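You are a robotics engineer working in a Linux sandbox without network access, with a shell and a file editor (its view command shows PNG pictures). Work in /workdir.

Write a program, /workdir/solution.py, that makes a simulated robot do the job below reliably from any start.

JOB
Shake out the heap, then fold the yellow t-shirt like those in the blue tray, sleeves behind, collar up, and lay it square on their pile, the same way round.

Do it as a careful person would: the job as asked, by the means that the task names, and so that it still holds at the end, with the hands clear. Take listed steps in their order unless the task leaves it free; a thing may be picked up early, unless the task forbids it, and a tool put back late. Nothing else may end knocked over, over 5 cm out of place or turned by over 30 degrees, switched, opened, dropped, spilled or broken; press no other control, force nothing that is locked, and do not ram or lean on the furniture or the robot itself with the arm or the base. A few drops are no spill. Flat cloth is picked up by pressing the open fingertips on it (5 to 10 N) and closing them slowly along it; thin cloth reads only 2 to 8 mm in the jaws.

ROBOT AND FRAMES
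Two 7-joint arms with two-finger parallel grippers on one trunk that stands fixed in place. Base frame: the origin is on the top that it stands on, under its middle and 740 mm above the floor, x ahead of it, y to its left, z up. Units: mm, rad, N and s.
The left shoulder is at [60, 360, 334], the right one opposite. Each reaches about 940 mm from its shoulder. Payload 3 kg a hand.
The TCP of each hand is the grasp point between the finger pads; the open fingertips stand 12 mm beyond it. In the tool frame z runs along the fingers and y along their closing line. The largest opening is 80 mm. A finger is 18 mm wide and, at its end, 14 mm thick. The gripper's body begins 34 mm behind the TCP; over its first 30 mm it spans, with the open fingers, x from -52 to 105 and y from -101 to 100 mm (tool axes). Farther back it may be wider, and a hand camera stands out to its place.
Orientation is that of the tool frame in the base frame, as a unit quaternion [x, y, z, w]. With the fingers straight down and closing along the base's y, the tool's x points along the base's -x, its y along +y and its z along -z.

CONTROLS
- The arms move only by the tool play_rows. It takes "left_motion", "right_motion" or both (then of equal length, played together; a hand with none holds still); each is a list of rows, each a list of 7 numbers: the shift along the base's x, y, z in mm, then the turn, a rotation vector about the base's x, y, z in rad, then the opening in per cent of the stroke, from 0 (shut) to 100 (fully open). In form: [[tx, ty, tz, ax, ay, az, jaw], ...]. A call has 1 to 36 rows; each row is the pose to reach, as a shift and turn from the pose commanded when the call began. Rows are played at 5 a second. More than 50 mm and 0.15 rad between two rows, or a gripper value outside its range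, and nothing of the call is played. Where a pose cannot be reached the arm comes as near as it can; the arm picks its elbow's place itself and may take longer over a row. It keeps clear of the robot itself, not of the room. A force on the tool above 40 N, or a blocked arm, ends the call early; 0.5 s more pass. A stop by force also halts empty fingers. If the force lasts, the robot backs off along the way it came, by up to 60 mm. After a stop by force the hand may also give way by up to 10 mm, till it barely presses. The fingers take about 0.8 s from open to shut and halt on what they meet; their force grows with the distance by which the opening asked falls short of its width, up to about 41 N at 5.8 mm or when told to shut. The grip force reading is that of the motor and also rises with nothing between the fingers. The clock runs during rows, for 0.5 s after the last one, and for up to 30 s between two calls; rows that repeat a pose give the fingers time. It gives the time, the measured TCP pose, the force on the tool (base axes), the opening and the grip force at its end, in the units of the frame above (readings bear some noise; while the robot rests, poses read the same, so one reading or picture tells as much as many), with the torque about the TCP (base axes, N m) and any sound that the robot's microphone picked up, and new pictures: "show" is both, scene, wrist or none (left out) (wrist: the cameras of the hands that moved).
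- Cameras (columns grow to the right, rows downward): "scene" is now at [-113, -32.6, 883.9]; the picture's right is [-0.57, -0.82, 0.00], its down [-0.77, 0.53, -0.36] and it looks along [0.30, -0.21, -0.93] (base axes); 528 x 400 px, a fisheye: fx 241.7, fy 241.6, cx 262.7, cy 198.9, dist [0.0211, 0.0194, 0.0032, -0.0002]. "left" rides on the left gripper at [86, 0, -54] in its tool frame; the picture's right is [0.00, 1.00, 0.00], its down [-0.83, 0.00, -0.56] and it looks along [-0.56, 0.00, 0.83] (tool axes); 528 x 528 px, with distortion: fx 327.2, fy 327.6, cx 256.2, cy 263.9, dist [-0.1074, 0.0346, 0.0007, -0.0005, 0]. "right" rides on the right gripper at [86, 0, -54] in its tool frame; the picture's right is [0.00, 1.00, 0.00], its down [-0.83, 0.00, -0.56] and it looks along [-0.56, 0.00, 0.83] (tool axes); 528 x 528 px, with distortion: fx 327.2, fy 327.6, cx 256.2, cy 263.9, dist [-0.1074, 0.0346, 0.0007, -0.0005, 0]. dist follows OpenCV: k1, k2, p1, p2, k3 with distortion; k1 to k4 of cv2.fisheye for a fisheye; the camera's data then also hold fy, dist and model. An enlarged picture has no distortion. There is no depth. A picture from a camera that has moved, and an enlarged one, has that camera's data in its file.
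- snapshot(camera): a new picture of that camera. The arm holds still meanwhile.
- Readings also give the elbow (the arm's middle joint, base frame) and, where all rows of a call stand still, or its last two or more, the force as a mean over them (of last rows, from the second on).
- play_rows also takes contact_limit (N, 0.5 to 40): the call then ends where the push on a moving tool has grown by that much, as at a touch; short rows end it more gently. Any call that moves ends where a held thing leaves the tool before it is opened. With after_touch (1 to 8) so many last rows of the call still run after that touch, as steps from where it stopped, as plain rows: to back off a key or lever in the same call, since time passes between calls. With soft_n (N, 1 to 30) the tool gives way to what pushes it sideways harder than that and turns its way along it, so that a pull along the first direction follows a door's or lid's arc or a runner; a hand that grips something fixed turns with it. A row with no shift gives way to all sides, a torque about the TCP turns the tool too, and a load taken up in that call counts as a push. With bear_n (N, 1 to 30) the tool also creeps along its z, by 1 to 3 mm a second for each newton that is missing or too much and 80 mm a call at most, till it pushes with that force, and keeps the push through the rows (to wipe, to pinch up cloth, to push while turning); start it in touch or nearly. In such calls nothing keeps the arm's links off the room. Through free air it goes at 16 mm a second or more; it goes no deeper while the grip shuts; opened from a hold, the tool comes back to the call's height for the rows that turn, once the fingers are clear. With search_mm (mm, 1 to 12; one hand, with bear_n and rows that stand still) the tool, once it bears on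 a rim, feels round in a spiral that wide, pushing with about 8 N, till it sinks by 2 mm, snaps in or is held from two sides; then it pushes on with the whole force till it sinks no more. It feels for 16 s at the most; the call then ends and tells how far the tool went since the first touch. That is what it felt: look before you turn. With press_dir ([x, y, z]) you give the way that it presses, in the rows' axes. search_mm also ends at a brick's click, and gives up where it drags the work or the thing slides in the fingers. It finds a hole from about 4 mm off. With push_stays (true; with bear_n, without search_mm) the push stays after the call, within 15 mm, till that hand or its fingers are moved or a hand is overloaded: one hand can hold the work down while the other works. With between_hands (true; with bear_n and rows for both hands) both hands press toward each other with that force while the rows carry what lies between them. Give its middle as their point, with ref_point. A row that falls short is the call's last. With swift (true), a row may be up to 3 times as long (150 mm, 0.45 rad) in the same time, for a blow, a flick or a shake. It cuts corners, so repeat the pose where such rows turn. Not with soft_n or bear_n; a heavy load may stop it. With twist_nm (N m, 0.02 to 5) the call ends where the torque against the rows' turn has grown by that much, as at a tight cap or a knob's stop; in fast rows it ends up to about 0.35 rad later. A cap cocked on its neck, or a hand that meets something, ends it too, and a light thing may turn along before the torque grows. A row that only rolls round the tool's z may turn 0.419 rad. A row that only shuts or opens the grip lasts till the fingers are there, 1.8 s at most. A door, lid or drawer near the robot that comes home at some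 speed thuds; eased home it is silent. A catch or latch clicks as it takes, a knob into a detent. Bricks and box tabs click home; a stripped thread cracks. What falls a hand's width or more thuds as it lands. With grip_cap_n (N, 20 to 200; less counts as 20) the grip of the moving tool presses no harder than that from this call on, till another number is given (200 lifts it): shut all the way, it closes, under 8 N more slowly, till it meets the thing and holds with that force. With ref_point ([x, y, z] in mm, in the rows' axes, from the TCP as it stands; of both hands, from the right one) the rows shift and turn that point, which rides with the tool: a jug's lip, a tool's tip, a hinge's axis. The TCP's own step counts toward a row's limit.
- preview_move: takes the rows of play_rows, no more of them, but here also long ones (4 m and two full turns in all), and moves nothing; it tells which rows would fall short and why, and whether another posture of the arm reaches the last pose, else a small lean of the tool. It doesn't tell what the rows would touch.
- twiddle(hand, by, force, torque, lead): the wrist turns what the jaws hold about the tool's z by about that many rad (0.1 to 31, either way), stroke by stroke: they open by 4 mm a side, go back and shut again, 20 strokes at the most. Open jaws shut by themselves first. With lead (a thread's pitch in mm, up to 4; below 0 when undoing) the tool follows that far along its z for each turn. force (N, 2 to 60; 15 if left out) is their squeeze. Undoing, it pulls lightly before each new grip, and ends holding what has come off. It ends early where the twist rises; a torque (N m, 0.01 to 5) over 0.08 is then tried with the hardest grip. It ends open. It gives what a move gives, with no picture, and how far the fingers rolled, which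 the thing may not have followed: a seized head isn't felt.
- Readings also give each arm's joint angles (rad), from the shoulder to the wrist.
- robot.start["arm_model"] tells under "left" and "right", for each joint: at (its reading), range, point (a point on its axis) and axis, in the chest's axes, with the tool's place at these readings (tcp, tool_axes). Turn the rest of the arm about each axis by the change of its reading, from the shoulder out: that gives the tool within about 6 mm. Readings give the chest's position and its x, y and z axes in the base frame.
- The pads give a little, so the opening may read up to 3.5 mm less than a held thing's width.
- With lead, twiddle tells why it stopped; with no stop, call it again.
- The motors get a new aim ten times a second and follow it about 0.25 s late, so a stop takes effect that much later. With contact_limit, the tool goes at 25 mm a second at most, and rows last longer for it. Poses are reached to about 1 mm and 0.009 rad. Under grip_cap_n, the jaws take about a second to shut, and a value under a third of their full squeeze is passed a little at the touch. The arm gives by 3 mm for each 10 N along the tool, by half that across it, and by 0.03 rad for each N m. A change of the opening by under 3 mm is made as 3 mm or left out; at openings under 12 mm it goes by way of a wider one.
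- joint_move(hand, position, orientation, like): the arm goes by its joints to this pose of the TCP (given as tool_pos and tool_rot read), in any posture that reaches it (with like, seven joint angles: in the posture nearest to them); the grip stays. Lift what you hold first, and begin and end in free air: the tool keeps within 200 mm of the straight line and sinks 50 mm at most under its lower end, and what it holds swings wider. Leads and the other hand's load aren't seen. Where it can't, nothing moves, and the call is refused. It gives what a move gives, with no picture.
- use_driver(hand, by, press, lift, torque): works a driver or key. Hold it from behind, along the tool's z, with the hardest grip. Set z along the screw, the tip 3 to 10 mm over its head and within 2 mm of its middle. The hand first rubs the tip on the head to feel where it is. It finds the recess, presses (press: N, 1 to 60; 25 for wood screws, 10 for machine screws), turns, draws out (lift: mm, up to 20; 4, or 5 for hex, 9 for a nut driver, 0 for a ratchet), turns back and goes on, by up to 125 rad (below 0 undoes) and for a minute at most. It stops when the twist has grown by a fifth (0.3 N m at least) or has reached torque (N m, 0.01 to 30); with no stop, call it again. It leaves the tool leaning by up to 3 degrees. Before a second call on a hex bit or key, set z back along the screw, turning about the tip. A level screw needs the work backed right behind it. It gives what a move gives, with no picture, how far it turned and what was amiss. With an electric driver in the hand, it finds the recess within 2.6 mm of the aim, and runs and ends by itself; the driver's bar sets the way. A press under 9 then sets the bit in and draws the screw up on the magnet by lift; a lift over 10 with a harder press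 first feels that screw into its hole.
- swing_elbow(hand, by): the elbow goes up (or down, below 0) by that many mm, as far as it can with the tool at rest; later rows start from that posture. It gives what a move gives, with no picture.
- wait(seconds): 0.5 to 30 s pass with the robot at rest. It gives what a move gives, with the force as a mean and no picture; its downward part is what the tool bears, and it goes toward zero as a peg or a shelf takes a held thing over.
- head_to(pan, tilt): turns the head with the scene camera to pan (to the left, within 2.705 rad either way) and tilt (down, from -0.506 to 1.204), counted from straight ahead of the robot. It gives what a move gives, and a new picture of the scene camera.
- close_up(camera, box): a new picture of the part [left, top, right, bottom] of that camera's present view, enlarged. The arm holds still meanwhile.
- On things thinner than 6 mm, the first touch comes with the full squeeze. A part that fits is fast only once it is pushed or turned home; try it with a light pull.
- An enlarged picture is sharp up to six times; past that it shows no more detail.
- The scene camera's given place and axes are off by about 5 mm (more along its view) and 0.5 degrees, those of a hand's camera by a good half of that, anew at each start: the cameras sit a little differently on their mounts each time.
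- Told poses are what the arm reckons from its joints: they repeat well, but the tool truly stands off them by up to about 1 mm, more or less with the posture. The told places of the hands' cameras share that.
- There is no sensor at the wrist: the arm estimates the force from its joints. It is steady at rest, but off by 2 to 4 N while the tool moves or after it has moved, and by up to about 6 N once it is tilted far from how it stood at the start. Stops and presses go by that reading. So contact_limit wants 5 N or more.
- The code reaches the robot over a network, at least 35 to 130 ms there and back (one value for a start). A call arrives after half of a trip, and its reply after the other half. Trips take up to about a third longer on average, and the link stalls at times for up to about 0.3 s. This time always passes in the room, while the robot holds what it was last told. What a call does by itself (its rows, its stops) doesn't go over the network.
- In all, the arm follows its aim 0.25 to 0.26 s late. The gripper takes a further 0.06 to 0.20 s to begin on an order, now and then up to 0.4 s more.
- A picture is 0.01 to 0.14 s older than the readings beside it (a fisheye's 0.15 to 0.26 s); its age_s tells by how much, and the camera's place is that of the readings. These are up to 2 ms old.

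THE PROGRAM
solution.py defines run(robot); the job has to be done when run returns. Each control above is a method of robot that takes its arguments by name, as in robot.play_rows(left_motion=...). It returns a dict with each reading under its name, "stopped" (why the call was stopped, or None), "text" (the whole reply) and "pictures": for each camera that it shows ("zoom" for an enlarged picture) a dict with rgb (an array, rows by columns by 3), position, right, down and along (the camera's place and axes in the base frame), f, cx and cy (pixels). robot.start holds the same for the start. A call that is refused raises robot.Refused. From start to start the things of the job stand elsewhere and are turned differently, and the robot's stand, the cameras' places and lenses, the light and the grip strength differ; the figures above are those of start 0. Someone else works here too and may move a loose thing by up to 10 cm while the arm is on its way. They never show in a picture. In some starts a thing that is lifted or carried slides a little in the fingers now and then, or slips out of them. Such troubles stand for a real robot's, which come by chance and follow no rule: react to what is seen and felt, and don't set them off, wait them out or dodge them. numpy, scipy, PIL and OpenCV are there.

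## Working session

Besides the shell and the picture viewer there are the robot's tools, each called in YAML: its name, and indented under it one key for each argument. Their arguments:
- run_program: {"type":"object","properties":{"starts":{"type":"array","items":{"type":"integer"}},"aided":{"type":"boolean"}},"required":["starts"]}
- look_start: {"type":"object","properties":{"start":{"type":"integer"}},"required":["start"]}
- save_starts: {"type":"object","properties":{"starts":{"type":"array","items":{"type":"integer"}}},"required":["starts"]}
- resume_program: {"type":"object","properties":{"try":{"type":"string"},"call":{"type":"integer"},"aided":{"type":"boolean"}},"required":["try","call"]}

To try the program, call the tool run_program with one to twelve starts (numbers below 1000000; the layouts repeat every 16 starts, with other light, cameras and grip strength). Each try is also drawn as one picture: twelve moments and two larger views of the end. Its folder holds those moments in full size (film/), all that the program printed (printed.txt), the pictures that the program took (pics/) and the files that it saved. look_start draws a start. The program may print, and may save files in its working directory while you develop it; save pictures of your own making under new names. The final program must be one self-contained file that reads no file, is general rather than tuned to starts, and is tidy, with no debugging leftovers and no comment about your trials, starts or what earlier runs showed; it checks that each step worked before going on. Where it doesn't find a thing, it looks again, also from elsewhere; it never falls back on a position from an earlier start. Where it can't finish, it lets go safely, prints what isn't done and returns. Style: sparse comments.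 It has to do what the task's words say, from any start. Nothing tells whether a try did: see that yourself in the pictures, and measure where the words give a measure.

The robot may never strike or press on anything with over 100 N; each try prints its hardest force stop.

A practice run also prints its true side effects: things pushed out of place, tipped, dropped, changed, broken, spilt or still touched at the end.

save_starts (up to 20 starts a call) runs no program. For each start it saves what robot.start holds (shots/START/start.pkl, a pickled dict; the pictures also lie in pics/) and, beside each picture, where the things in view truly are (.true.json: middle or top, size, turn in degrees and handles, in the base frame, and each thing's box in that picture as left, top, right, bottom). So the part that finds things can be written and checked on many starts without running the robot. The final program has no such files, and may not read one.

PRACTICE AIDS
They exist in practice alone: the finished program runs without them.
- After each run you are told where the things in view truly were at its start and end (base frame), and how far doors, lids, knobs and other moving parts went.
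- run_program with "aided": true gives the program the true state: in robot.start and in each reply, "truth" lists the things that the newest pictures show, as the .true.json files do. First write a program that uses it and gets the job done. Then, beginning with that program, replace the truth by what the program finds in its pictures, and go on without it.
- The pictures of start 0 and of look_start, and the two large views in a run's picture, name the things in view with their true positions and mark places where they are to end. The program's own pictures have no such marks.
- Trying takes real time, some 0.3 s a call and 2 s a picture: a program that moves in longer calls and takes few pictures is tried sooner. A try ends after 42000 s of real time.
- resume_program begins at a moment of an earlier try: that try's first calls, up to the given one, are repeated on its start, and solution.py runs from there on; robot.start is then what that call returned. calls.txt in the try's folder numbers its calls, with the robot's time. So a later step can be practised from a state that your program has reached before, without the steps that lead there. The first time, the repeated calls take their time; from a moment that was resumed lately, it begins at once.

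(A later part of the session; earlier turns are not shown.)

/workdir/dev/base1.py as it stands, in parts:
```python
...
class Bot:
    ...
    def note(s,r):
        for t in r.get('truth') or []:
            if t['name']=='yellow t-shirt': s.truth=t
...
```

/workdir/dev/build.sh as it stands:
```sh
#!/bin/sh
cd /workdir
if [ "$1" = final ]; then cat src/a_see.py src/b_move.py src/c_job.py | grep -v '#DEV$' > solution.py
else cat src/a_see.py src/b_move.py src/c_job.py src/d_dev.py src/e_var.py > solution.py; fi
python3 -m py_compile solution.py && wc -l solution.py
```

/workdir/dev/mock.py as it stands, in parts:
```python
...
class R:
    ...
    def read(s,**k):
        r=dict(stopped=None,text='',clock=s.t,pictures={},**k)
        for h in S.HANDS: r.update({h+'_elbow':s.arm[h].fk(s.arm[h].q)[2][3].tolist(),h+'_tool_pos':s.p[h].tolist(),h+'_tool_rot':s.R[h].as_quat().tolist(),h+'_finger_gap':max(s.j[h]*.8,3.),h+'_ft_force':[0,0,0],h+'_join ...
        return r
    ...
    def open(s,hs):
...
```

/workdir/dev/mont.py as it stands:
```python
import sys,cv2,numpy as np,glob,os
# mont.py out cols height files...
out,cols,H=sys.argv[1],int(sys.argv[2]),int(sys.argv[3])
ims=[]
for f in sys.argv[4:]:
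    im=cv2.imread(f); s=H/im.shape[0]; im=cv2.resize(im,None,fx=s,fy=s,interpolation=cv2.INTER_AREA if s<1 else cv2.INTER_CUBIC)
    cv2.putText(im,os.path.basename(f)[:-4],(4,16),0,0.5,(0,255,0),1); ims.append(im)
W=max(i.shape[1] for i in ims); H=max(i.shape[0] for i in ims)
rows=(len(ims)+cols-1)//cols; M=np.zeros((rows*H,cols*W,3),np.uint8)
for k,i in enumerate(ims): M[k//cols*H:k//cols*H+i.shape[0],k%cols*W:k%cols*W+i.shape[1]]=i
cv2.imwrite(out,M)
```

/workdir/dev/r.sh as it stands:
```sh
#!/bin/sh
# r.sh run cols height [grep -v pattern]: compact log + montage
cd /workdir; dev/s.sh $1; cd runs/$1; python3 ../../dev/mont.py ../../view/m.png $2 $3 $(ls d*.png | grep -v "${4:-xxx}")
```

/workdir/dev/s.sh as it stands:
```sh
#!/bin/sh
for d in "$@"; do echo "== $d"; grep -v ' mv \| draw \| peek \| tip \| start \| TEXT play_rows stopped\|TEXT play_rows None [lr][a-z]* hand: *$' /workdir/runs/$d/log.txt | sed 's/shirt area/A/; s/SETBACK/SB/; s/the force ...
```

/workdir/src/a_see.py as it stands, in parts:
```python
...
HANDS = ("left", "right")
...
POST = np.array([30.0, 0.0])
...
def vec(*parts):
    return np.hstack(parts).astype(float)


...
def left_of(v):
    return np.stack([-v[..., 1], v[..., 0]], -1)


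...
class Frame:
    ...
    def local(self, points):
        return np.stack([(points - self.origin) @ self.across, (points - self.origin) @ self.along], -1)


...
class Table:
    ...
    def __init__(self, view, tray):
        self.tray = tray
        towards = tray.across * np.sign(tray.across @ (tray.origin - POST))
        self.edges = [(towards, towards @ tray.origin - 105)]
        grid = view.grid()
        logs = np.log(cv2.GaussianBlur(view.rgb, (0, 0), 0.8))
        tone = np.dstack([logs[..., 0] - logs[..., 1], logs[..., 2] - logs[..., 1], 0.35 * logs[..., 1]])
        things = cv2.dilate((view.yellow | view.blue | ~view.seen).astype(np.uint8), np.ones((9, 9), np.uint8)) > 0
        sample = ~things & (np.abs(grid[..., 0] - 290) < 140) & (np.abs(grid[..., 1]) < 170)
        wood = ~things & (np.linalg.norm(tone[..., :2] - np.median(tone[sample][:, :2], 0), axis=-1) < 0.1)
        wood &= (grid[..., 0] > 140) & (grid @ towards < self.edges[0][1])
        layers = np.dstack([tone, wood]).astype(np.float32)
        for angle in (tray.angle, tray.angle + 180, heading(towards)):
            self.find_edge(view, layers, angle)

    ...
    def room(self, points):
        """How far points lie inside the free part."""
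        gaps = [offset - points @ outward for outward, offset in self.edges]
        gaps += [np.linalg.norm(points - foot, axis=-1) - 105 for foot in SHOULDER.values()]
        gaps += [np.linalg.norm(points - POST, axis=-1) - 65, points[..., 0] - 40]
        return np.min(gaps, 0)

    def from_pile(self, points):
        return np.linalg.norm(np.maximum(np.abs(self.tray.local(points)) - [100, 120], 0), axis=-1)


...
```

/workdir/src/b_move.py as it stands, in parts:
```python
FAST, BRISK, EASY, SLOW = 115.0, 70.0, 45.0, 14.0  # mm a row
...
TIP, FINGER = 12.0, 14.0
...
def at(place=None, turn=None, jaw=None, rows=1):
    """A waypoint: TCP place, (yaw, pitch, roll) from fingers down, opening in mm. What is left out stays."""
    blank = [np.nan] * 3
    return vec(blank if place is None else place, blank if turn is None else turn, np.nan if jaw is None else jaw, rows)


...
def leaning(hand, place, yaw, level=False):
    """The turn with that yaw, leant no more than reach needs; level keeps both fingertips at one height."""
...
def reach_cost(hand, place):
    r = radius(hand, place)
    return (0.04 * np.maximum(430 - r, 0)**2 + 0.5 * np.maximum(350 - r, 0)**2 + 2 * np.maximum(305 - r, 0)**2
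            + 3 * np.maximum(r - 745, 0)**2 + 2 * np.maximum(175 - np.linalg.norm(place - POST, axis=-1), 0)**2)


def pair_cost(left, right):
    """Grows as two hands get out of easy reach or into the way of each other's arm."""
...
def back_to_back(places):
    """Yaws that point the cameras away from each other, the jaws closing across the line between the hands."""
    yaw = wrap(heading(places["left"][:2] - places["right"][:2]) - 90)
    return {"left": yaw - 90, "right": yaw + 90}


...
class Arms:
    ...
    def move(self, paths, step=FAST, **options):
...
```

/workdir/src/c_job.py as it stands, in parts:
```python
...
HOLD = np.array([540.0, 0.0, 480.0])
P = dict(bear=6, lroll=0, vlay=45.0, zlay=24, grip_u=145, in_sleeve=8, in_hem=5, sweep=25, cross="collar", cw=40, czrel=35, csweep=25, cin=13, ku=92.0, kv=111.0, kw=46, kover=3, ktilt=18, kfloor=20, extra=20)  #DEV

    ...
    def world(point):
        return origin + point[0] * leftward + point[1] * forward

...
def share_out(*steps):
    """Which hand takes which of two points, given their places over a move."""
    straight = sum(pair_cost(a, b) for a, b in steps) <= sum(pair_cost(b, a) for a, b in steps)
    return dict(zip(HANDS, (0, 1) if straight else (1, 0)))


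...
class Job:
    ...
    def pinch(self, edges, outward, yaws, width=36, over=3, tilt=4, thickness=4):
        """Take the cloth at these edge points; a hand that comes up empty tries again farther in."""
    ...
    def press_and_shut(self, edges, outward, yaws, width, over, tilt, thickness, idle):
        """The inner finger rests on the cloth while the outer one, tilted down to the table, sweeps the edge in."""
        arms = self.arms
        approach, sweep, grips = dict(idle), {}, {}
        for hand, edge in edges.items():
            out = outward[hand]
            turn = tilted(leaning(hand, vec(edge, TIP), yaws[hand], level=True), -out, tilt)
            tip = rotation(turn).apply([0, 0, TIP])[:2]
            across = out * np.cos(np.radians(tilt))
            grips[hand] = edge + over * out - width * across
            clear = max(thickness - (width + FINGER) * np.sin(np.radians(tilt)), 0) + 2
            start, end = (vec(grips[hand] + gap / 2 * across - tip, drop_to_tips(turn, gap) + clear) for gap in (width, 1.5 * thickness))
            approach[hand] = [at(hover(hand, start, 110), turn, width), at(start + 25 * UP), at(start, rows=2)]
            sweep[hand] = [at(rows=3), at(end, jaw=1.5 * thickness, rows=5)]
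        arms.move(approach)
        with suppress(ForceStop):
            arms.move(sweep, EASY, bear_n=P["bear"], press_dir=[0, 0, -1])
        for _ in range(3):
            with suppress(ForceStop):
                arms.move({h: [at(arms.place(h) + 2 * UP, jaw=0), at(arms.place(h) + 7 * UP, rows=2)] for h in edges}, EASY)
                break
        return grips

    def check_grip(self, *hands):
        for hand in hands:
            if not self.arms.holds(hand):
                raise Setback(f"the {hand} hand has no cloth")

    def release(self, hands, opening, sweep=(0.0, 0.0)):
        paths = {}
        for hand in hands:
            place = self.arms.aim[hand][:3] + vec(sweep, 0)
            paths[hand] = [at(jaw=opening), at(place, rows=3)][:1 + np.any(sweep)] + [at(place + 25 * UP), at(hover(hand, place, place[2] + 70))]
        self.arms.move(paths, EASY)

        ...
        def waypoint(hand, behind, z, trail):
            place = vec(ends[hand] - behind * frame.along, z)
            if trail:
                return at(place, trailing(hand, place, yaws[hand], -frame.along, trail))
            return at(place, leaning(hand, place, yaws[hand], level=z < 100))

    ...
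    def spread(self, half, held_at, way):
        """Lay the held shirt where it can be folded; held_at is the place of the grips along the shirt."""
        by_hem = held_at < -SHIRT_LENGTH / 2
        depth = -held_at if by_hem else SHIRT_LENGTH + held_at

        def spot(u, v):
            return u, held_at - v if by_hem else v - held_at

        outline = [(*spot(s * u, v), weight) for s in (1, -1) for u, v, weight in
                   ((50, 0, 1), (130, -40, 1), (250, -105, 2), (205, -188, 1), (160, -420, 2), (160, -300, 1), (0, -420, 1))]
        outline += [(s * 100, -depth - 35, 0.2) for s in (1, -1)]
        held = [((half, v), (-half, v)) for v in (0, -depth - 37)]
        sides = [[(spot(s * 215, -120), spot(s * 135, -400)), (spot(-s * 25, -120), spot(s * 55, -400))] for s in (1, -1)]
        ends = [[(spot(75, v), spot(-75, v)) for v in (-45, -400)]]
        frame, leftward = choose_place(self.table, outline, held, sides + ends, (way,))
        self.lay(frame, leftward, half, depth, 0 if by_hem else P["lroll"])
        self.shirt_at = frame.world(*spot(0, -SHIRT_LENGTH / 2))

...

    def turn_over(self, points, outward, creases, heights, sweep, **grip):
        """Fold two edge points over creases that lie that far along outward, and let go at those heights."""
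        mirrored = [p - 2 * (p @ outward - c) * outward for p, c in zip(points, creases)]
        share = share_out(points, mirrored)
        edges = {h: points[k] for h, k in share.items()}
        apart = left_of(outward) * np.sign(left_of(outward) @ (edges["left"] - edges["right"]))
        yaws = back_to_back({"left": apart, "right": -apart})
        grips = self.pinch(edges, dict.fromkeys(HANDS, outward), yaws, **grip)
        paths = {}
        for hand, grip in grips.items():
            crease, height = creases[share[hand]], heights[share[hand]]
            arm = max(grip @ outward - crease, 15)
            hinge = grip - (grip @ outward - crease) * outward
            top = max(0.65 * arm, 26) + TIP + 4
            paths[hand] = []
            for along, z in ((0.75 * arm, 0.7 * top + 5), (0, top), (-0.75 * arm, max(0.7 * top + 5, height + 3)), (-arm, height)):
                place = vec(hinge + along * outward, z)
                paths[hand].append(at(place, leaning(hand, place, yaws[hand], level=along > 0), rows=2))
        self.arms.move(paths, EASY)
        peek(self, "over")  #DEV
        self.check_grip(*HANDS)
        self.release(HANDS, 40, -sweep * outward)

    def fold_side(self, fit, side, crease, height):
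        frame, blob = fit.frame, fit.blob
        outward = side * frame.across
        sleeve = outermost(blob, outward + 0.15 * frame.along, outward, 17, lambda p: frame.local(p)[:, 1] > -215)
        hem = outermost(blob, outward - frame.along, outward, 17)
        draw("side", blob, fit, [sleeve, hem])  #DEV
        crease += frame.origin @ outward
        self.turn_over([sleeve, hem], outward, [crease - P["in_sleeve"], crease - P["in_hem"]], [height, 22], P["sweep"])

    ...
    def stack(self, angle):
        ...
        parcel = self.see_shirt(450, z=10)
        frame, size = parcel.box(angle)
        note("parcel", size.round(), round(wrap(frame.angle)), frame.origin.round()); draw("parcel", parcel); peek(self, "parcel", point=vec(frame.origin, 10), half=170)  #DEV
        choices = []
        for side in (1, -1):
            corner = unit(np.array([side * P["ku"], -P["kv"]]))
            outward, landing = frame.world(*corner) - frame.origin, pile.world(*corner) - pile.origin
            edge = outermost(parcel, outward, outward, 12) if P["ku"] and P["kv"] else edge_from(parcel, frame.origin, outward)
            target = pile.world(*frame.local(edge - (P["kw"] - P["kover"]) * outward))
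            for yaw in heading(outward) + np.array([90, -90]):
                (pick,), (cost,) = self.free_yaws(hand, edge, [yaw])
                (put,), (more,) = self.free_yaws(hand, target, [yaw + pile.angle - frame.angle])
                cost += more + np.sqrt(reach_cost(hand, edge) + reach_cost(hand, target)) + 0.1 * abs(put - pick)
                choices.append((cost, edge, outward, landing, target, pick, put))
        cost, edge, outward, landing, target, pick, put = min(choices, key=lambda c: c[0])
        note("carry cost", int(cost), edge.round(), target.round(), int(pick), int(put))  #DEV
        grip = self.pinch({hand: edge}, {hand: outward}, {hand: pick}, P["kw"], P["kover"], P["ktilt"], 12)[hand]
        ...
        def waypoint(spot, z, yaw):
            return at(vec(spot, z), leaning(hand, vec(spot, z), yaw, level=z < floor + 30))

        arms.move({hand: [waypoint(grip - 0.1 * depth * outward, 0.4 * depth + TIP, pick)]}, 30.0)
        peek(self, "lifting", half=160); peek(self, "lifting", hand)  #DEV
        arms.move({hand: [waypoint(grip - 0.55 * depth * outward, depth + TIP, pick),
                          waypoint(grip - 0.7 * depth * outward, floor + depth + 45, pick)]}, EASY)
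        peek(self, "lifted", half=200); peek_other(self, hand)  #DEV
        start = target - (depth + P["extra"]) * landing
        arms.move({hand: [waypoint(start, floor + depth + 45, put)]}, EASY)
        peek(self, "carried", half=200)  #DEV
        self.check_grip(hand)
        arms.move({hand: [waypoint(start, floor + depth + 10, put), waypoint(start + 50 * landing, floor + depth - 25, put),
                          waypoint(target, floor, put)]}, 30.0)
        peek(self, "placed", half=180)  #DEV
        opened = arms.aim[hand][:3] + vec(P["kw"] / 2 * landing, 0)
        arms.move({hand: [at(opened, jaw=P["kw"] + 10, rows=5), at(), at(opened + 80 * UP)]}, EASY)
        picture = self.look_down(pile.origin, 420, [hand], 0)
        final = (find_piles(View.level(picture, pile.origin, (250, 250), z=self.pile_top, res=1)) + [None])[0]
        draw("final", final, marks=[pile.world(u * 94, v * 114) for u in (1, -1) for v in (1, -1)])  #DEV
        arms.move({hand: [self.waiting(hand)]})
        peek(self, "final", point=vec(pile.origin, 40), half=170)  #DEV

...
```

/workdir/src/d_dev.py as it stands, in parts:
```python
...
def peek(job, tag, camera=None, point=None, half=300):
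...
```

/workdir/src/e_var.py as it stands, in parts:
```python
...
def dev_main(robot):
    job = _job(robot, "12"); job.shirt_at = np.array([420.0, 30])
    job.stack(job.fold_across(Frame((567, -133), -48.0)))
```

```bash
cd /workdir; rm view/m.png; dev/r.sh 015_start12 4 380 'strip\|over\|d0[23]_pinch'
```

```text
== 015_start12
[2 126s] profile [(-87, 86), (-86, 85), (-85, 87), (-83, 89), (-77, 90), (-83, 91)] v -433 2 [2 126s] strip [179. 437.] [10 141s]   TEXT play_rows None left hand out of reach, approached as far as the arm can: row 5 (row 5: the arm would meet the rob [10 141s] Traceback (most recent call last):   File "solution.py", line 1184, in run     try: globals().get("dev_main", _run)(_Proxy(robot)); note("END")          ~~~~~~~~~~~~~~~~~~~~~~~~~~~~~~~^^^^^^^^^^^^^^^   File "solution.py", line 1209, in dev_main     job.stack(job.fold_across(Frame((567, -133), -48.0)))               ~~~~~~~~~~~~~~~^^^^^^^^^^^^^^^^^^^^^^^^^^^   File "solution.py", line 1009, in fold_across     self.turn_over(points, outward, [crease] * 2, [P["czrel"]] * 2, P["csweep"], width=P["cw"], tilt=8, thickness=7)     ~~~~~~~~~~~~~~^^^^^^^^^^^^^^^^^^^^^^^^^^^^^^^^^^^^^^^^^^^^^^^^^^^^^^^^^^^^^^^^^^^^^^^^^^^^^^^^^^^^^^^^^^^^^^^^^^   File "solution.py", line 975, in turn_over     self.release(HANDS, 40, -sweep * outward)     ~~~~~~~~~~~~^^^^^^^^^^^^^^^^^^^^^^^^^^^^^   File "solution.py", line 754, in release     self.arms.move(paths, EASY)     ~~~~~~~~~~~~~~^^^^^^^^^^^^^   File "solution.py", line 522, in move     self.play({hand: p[:count] for hand, p in poses.items()}, options)     ~~~~~~~~~^^^^^^^^^^^^^^^^^^^^^^^^^^^^^^^^^^^^^^^^^^^^^^^^^^^^^^^^^   File "solution.py", line 545, in play     raise ForceStop(reply["stopped"]) if reply["stopped"] else Setback("a pose was out of reach")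 <run_path>.Setback: a pose was out of reach  Traceback (most recent call last):
  File "/workdir/runs/015_start12/../../dev/mont.py", line 8, in <module>
    W=max(i.shape[1] for i in ims); H=max(i.shape[0] for i in ims)
ValueError: max() iterable argument is empty
```

View /workdir/view/m.png

```text
The path /workdir/view/m.png does not exist. Please provide a valid path.
```

```bash
cd /workdir; grep 'TEXT\| mv ' runs/015_start12/log.txt | cut -c1-420; cat runs/015_start12/printed.txt
```

```text
[1 126s]   mv 3 l [425, 26, 544] F[0, -1, 0] g40.3 q[1.4, 0.1, -0.6, 1.4, 0.0, 2.0, -0.0] e(-95,-68) r [520, -400, 380] F[0, 1, 0] g40.3 q[0.3, -0.3, -0.4, 2.3, -0.1, 1.2, -0.5] e(34,34)
[3 131s]   mv 21 l [602, -71, 20] F[-2, -1, 1] g40.3 q[-0.0, 1.3, 1.0, 1.3, -1.1, 1.3, -1.2] e(-272,-68) r [493, -157, 18] F[1, 0, 1] g40.3 q[0.5, 0.5, -0.0, 2.4, 0.5, 0.4, -0.7] e(-208,-100)
[4 133s]   TEXT play_rows stopped in row 7 (left hand): the force on the tool passed its limit at 46 N (the readings are from after the stop); the commanded pose is now the measured one 
[4 133s]   mv 55 l [604, -73, 16] F[-1, -1, 3] g14.4 q[0.0, 1.3, 1.0, 1.3, -1.1, 1.3, -1.2] e(-273,-70) r [489, -152, 16] F[0, 0, 1] g14.8 q[0.5, 0.5, -0.0, 2.4, 0.5, 0.3, -0.7] e(-210,-104)
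[5 135s]   mv 81 l [603, -73, 20] F[0, -2, 0] g2.9 q[-0.0, 1.3, 1.0, 1.3, -1.1, 1.3, -1.3] e(-272,-68) r [489, -152, 23] F[0, 1, 0] g2.2 q[0.5, 0.5, -0.0, 2.4, 0.4, 0.4, -0.7] e(-205,-102)
[8 139s]   mv 157 l [332, 226, 36] F[1, -2, 1] g2.9 q[-1.1, 0.9, 1.2, 2.8, -1.4, 0.9, -1.1] e(16,201) r [236, 126, 36] F[0, 2, 0] g2.2 q[1.2, 0.5, -0.0, 2.3, 0.0, 0.3, 0.5] e(-198,-207)
[10 141s]   TEXT play_rows None left hand out of reach, approached as far as the arm can: row 5 (row 5: the arm would meet the robot's body; short by 14.0 mm and 0.0 rad)
[10 141s]   mv 194 l [315, 246, 46] F[-1, -2, 0] g40.0 q[-1.3, 0.8, 1.3, 2.8, -1.4, 0.9, -1.1] e(45,213) r [219, 145, 59] F[1, 1, -1] g40.0 q[1.3, 0.4, -0.0, 2.3, 0.0, 0.4, 0.5] e(-183,-202)
EXC
```

View /workdir/runs/015_start12/film.png

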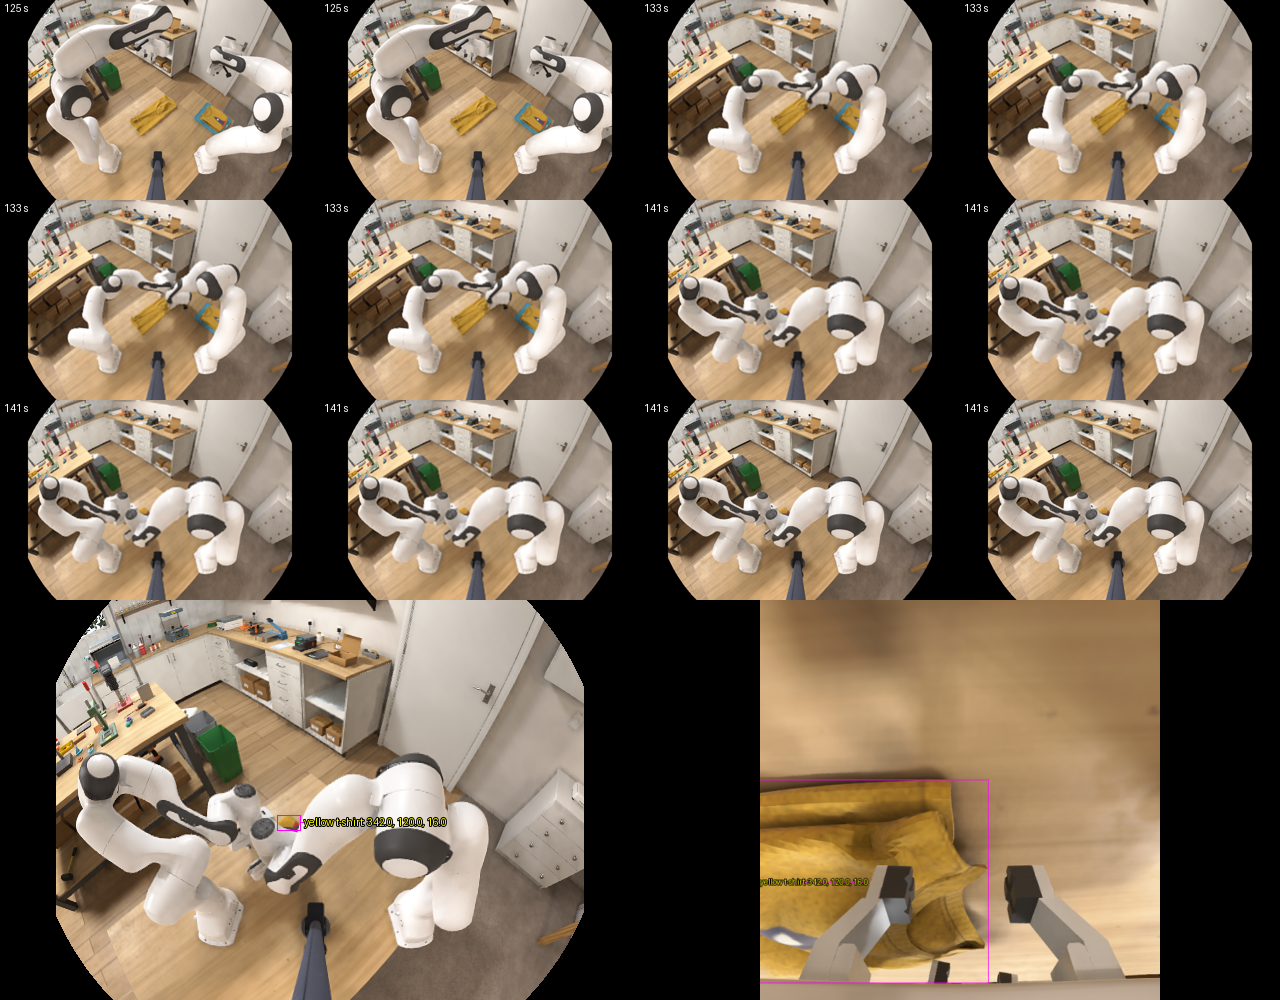

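```bash
cd /workdir
python3 - <<'EOF'
p='/workdir/src/a_see.py'; s=open(p).read()
s=s.replace("towards @ tray.origin - 105)]","towards @ tray.origin - 90)]")
s=s.replace("gaps += [np.linalg.norm(points - POST, axis=-1) - 65, points[..., 0] - 40]","gaps += [np.linalg.norm(points - POST, axis=-1) - 65, points[..., 0] - 40, self.from_pile(points) - 20]")
open(p,'w').write(s)
p='/workdir/src/b_move.py'; s=open(p).read()
s=s.replace("0.5 * np.maximum(350 - r, 0)**2 + 2 * np.maximum(305 - r, 0)**2","0.3 * np.maximum(335 - r, 0)**2 + 3 * np.maximum(285 - r, 0)**2")
open(p,'w').write(s)
p='/workdir/src/c_job.py'; s=open(p).read()
s=s.replace('''            grips[hand] = edge + over * out - width * across
''','''            grips[hand] = edge + min(over, self.table.room(edge) - FINGER) * out - width * across
''')
a=s.index('    def turn_over'); b=s.index('    def fold_side(')
s=s[:a]+'''    def turn_over(self, points, outward, creases, heights, sweep, slides=(0,), **grip):
        """Fold two edge points over creases that lie that far along outward, and let go at those heights.

        Where the hands would end too near the robot, the cloth is first drawn outward by one of the slides.
        """
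        points = np.array(points)
        mirrored = points - 2 * (points @ outward - creases)[:, None] * outward
        slide = min(slides, key=lambda d: 3 * d + min(sum(pair_cost(*(p + d * outward)[::k]) for p in (points, mirrored)) for k in (1, -1)))
        share = share_out(points, mirrored + slide * outward)
        edges = {h: points[k] for h, k in share.items()}
        apart = left_of(outward) * np.sign(left_of(outward) @ (edges["left"] - edges["right"]))
        yaws = back_to_back({"left": apart, "right": -apart})
        grips = self.pinch(edges, dict.fromkeys(HANDS, outward), yaws, **grip)
        paths = {}
        for hand, grip in grips.items():
            crease, height = creases[share[hand]], heights[share[hand]]
            arm = max(grip @ outward - crease, 15)
            hinge = grip - (grip @ outward - crease - slide) * outward
            top = max(0.65 * arm, 26) + TIP + 4
            arc = [(0.75 * arm, 0.7 * top + 5), (0, top), (-0.75 * arm, max(0.7 * top + 5, height + 3)), (-arm, height)]
            paths[hand] = []
            for along, z in [(arm - 3, 45)] * (slide > 0) + arc:
                place = vec(hinge + along * outward, z)
                paths[hand].append(at(place, leaning(hand, place, yaws[hand], level=along > 0), rows=2))
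        self.arms.move(paths, EASY)
        note("slide", slide); peek(self, "over")  #DEV
        self.check_grip(*HANDS)
        self.release(HANDS, 40, -sweep * outward)
        return slide

'''+s[b:]
s=s.replace('''        self.turn_over(points, outward, [crease] * 2, [P["czrel"]] * 2, P["csweep"], width=P["cw"], tilt=8, thickness=7)
        self.shirt_at = frame.world(0, -end * 100)''','''        slide = self.turn_over(points, outward, [crease] * 2, [P["czrel"]] * 2, P["csweep"], range(0, 141, 20), width=P["cw"], tilt=8, thickness=7)
        self.shirt_at = frame.world(0, end * (slide - 100))''')
s=s.replace("for v in (-45, -400)]]","for v in (-35, -340)]]")
s=s.replace("((50, 0, 1), (130, -40, 1), (250, -105, 2), (205, -188, 1), (160, -420, 2), (160, -300, 1), (0, -420, 1))","((60, 10, 4), (130, -40, 1), (260, -105, 4), (205, -188, 1), (170, -420, 4), (160, -300, 1), (0, -420, 1))")
open(p,'w').write(s)
p='/workdir/src/e_var.py'; s=open(p).read()
s=s.replace("job.shirt_at = np.array([420.0, 30])\n","job.shirt_at = np.array([420.0, 30]); job.table.edges[0] = (job.table.edges[0][0], 492)\n")
open(p,'w').write(s)
EOF
dev/build.sh
```

```text
1216 solution.py
```

resume_program:
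  try: "013_start12"
  call: 88
  aided: true

```text
start 12: the program ran to its end; ended at 170 s after 31 calls; force stops 0; side effects: none; picture: runs/016_start12/film.png
truly, at the start (base frame, mm): yellow t-shirt middle [362.0, -110.0, 31.0], its own corners (two of the hem, then the upper outer ends) [[405.0, -104.0, 2.0], [358.0, -141.0, 1.0], [327.0, -196.0, 1.0], [367.0, -50.0, 1.0]], the middle of its top edge [312.0, -141.0, 22.0], 20% lying open; folded yellow t-shirt middle [354.0, -483.0, 35.0], turned -43.0 degrees; folded yellow t-shirt middle [358.0, -473.0, 14.0], turned -46.0 degrees; shirt tray middle [349.0, -482.0, 6.0], turned -45.0 degrees
truly, at the end (base frame, mm): yellow t-shirt middle [314.0, -441.0, 51.0], its own corners (two of the hem, then the upper outer ends) [[318.0, -382.0, 6.0], [374.0, -385.0, 57.0], [321.0, -465.0, 57.0], [254.0, -303.0, 1.0]], the middle of its top edge [423.0, -403.0, 67.0], 30% lying open; folded yellow t-shirt middle [354.0, -486.0, 35.0], turned -43.0 degrees; folded yellow t-shirt middle [358.0, -475.0, 14.0], turned -46.0 degrees; shirt tray middle [349.0, -482.0, 6.0], turned -45.0 degrees
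```

```bash
cd /workdir; dev/r.sh 016_start12 4 380 'strip\|over\|d0[23]_pinch' | cut -c1-900
```

```text
== 016_start12
[2 126s] profile [(-87, 86), (-86, 85), (-85, 87), (-83, 90), (-77, 90), (-83, 91)] v -434 2 [2 126s] strip [179. 437.] [8 140s] slide 40 [12 145s] parcel [193. 201.] 134 [360.  92.] [13 145s] carry cost 30 [482.  79.] [ 343. -555.] 83 -5 [31 170s] END 
```

View /workdir/view/m.png

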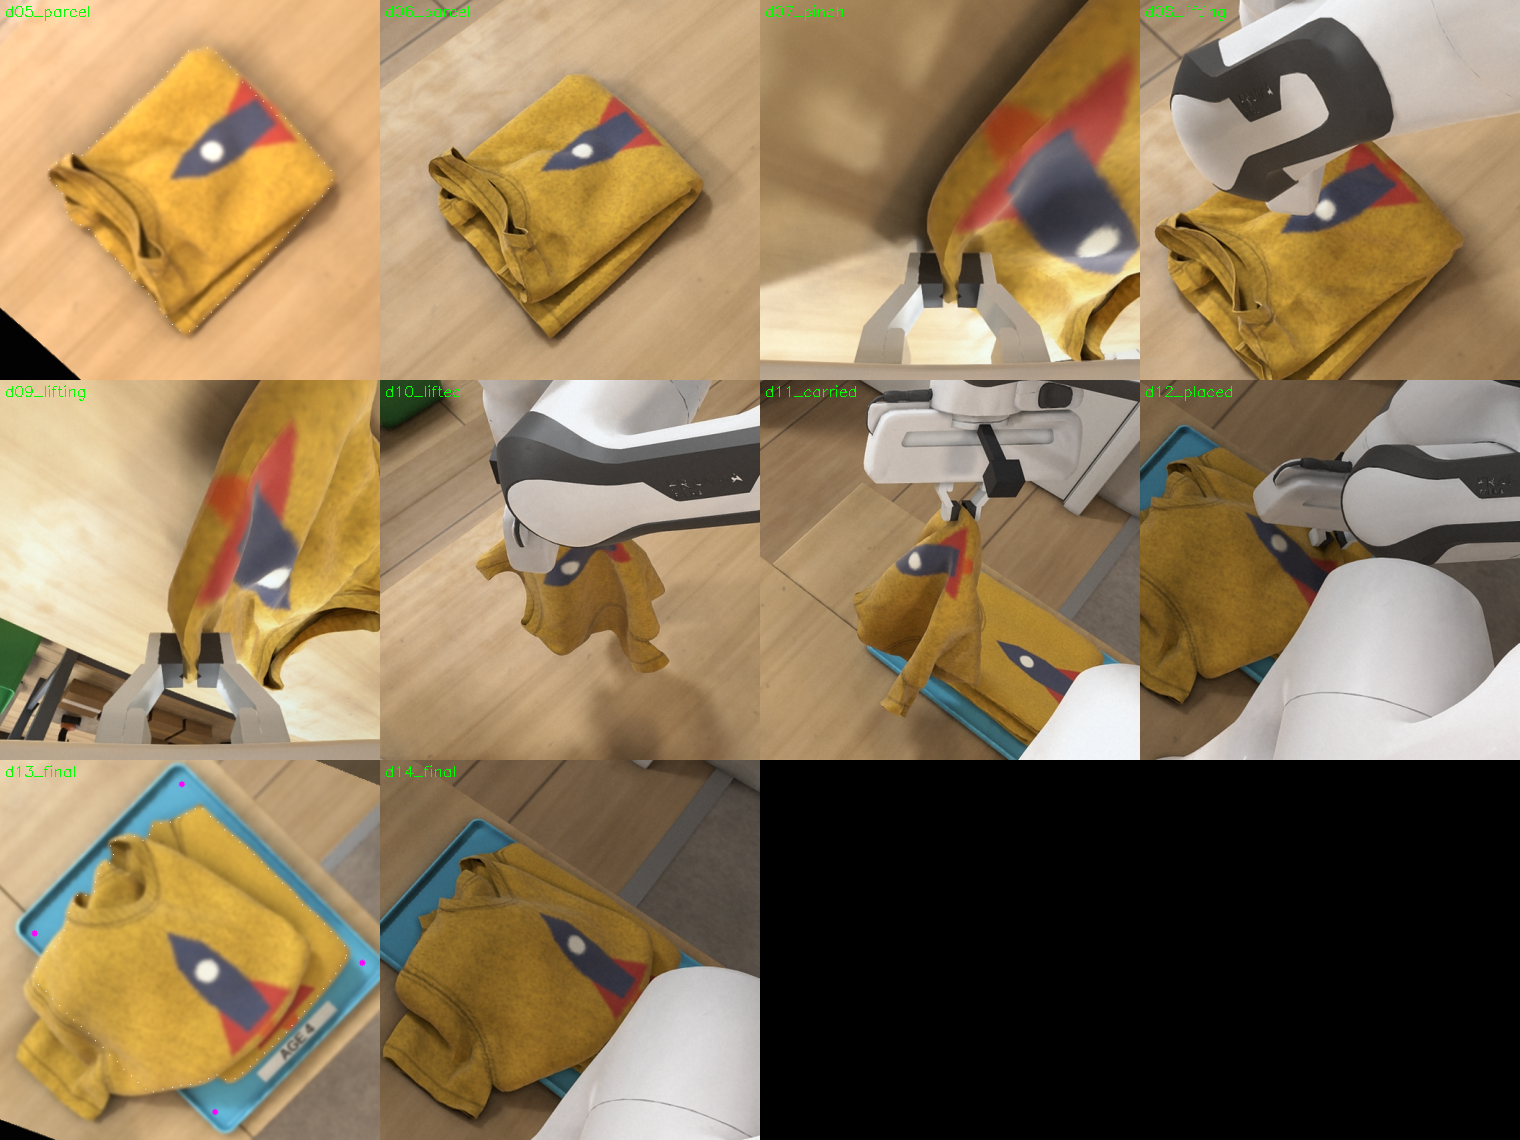

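```bash
cd /workdir
python3 - <<'EOF'
p='/workdir/src/c_job.py'; s=open(p).read()
a=s.index('        start = target - (depth + P["extra"]) * landing'); b=s.index('        peek(self, "placed"')
s=s[:a]+'''        start = target - (depth + P["extra"]) * landing
        arms.move({hand: [waypoint(start, floor + depth + 20, put)]}, EASY)
        peek(self, "carried", half=200)  #DEV
        self.check_grip(hand)
        arms.move({hand: [waypoint(start, depth + 35, put), waypoint(start + 45 * landing, depth - 10, put),
                          waypoint(target - (depth - 10) * landing, floor + 45, put)]}, 30.0)
        peek(self, "edge", half=200)  #DEV
        arms.move({hand: [waypoint(target - 90 * landing, floor + 12, put), waypoint(target, floor, put)]}, 30.0)
'''+s[b:]
s=s.replace('cw=40, czrel=35, csweep=25, cin=13, ku=92.0, kv=111.0, kw=46,','cw=36, cover=8, czrel=32, csweep=25, cin=13, ku=0.0, kv=111.0, kw=48,').replace("extra=20","extra=140")
s=s.replace('width=P["cw"], tilt=8','width=P["cw"], over=P["cover"], tilt=8')
s=s.replace("target = pile.world(*frame.local(edge - (P[\"kw\"] - P[\"kover\"]) * outward))","target = pile.world(0, P[\"kw\"] - P[\"kover\"] - self.pile_size[1] / 2)")
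open(p,'w').write(s)
EOF
dev/build.sh
```

```text
1218 solution.py
```

resume_program:
  try: "013_start12"
  call: 88
  aided: true

```text
start 12: the program ran to its end; ended at 170 s after 33 calls; force stops 0; side effects: none; picture: runs/017_start12/film.png
truly, at the start (base frame, mm): yellow t-shirt middle [362.0, -110.0, 31.0], its own corners (two of the hem, then the upper outer ends) [[405.0, -104.0, 2.0], [358.0, -141.0, 1.0], [327.0, -196.0, 1.0], [367.0, -50.0, 1.0]], the middle of its top edge [312.0, -141.0, 22.0], 20% lying open; folded yellow t-shirt middle [354.0, -483.0, 35.0], turned -43.0 degrees; folded yellow t-shirt middle [358.0, -473.0, 14.0], turned -46.0 degrees; shirt tray middle [349.0, -482.0, 6.0], turned -45.0 degrees
truly, at the end (base frame, mm): yellow t-shirt middle [350.0, -473.0, 57.0], its own corners (two of the hem, then the upper outer ends) [[424.0, -395.0, 22.0], [455.0, -425.0, 27.0], [342.0, -492.0, 58.0], [339.0, -455.0, 65.0]], the middle of its top edge [436.0, -437.0, 75.0], 23% lying open; folded yellow t-shirt middle [321.0, -516.0, 35.0], turned -44.0 degrees; shirt tray middle [341.0, -490.0, 6.0], turned -45.0 degrees; folded yellow t-shirt middle [325.0, -506.0, 14.0], turned -47.0 degrees
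```

```bash
cd /workdir; dev/r.sh 017_start12 4 380 'strip\|over\|pinch\|lifting' | cut -c1-900
```

```text
== 017_start12
[2 126s] profile [(-87, 86), (-86, 85), (-85, 87), (-83, 90), (-77, 90), (-83, 91)] v -434 2 [2 126s] strip [179. 437.] [8 140s] slide 40 [12 144s] parcel [183. 212.] 133 [358.  95.] [13 144s] carry cost 65 [424.  25.] [ 302. -523.] 43 -44 [33 170s] END 
```

View /workdir/view/m.png

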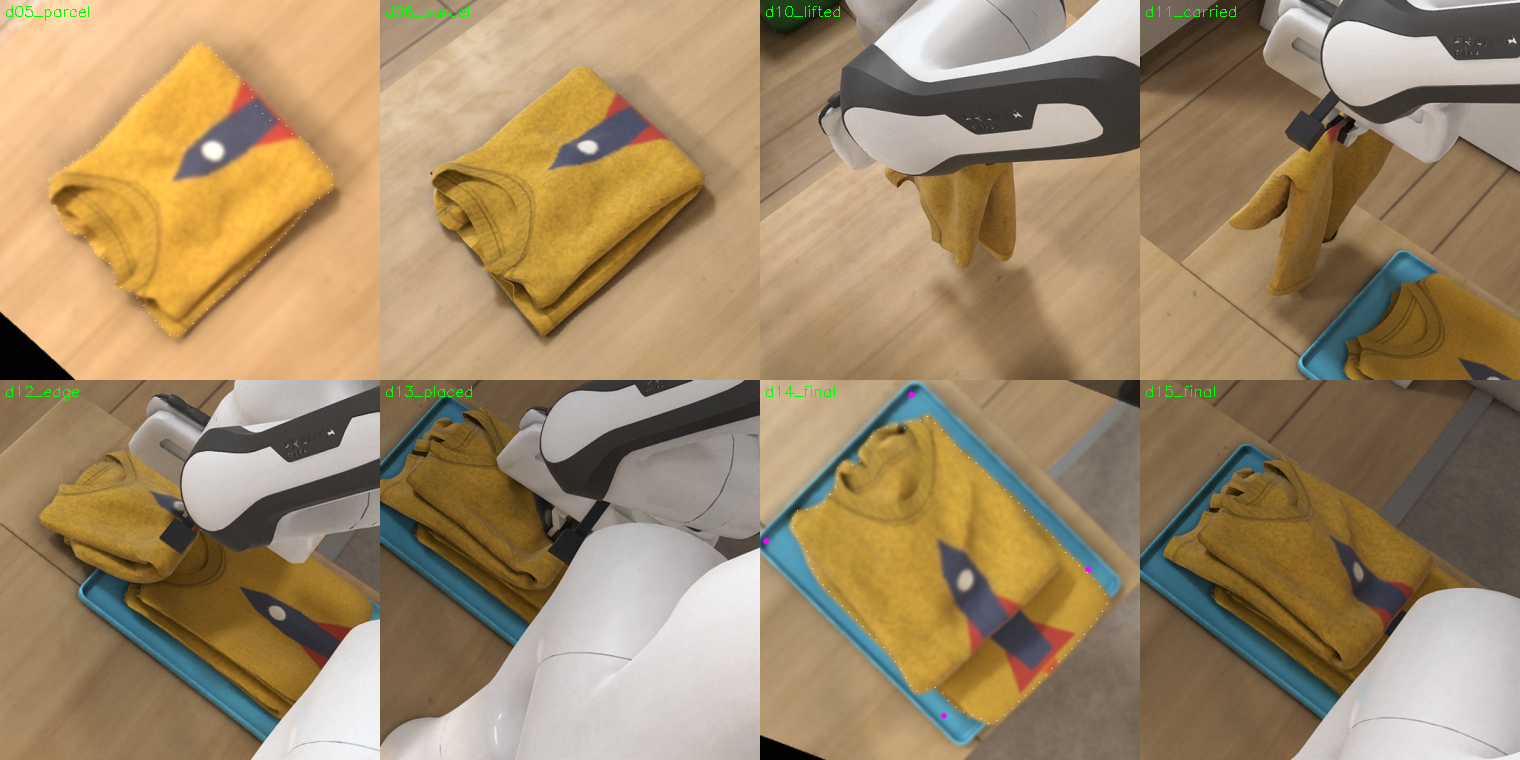

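```bash
cd /workdir; ls; ls src dev; wc -l src/*
```

```text
__pycache__
dev
pics
runs
shots
solution.py
src
start0
view
dev:
base0.py
base1.py
build.sh
e.py
elb.py
geo.py
kin.py
lay16.py
mock.py
mont.py
r.sh
s.sh
state_12.pkl
t1.py
t2.py
t3.py
t4.py
t5.py

src:
a_see.py
b_move.py
c_job.py
d_dev.py
e_var.py
  315 src/a_see.py
  230 src/b_move.py
  578 src/c_job.py
   72 src/d_dev.py
   23 src/e_var.py
 1218 total
```

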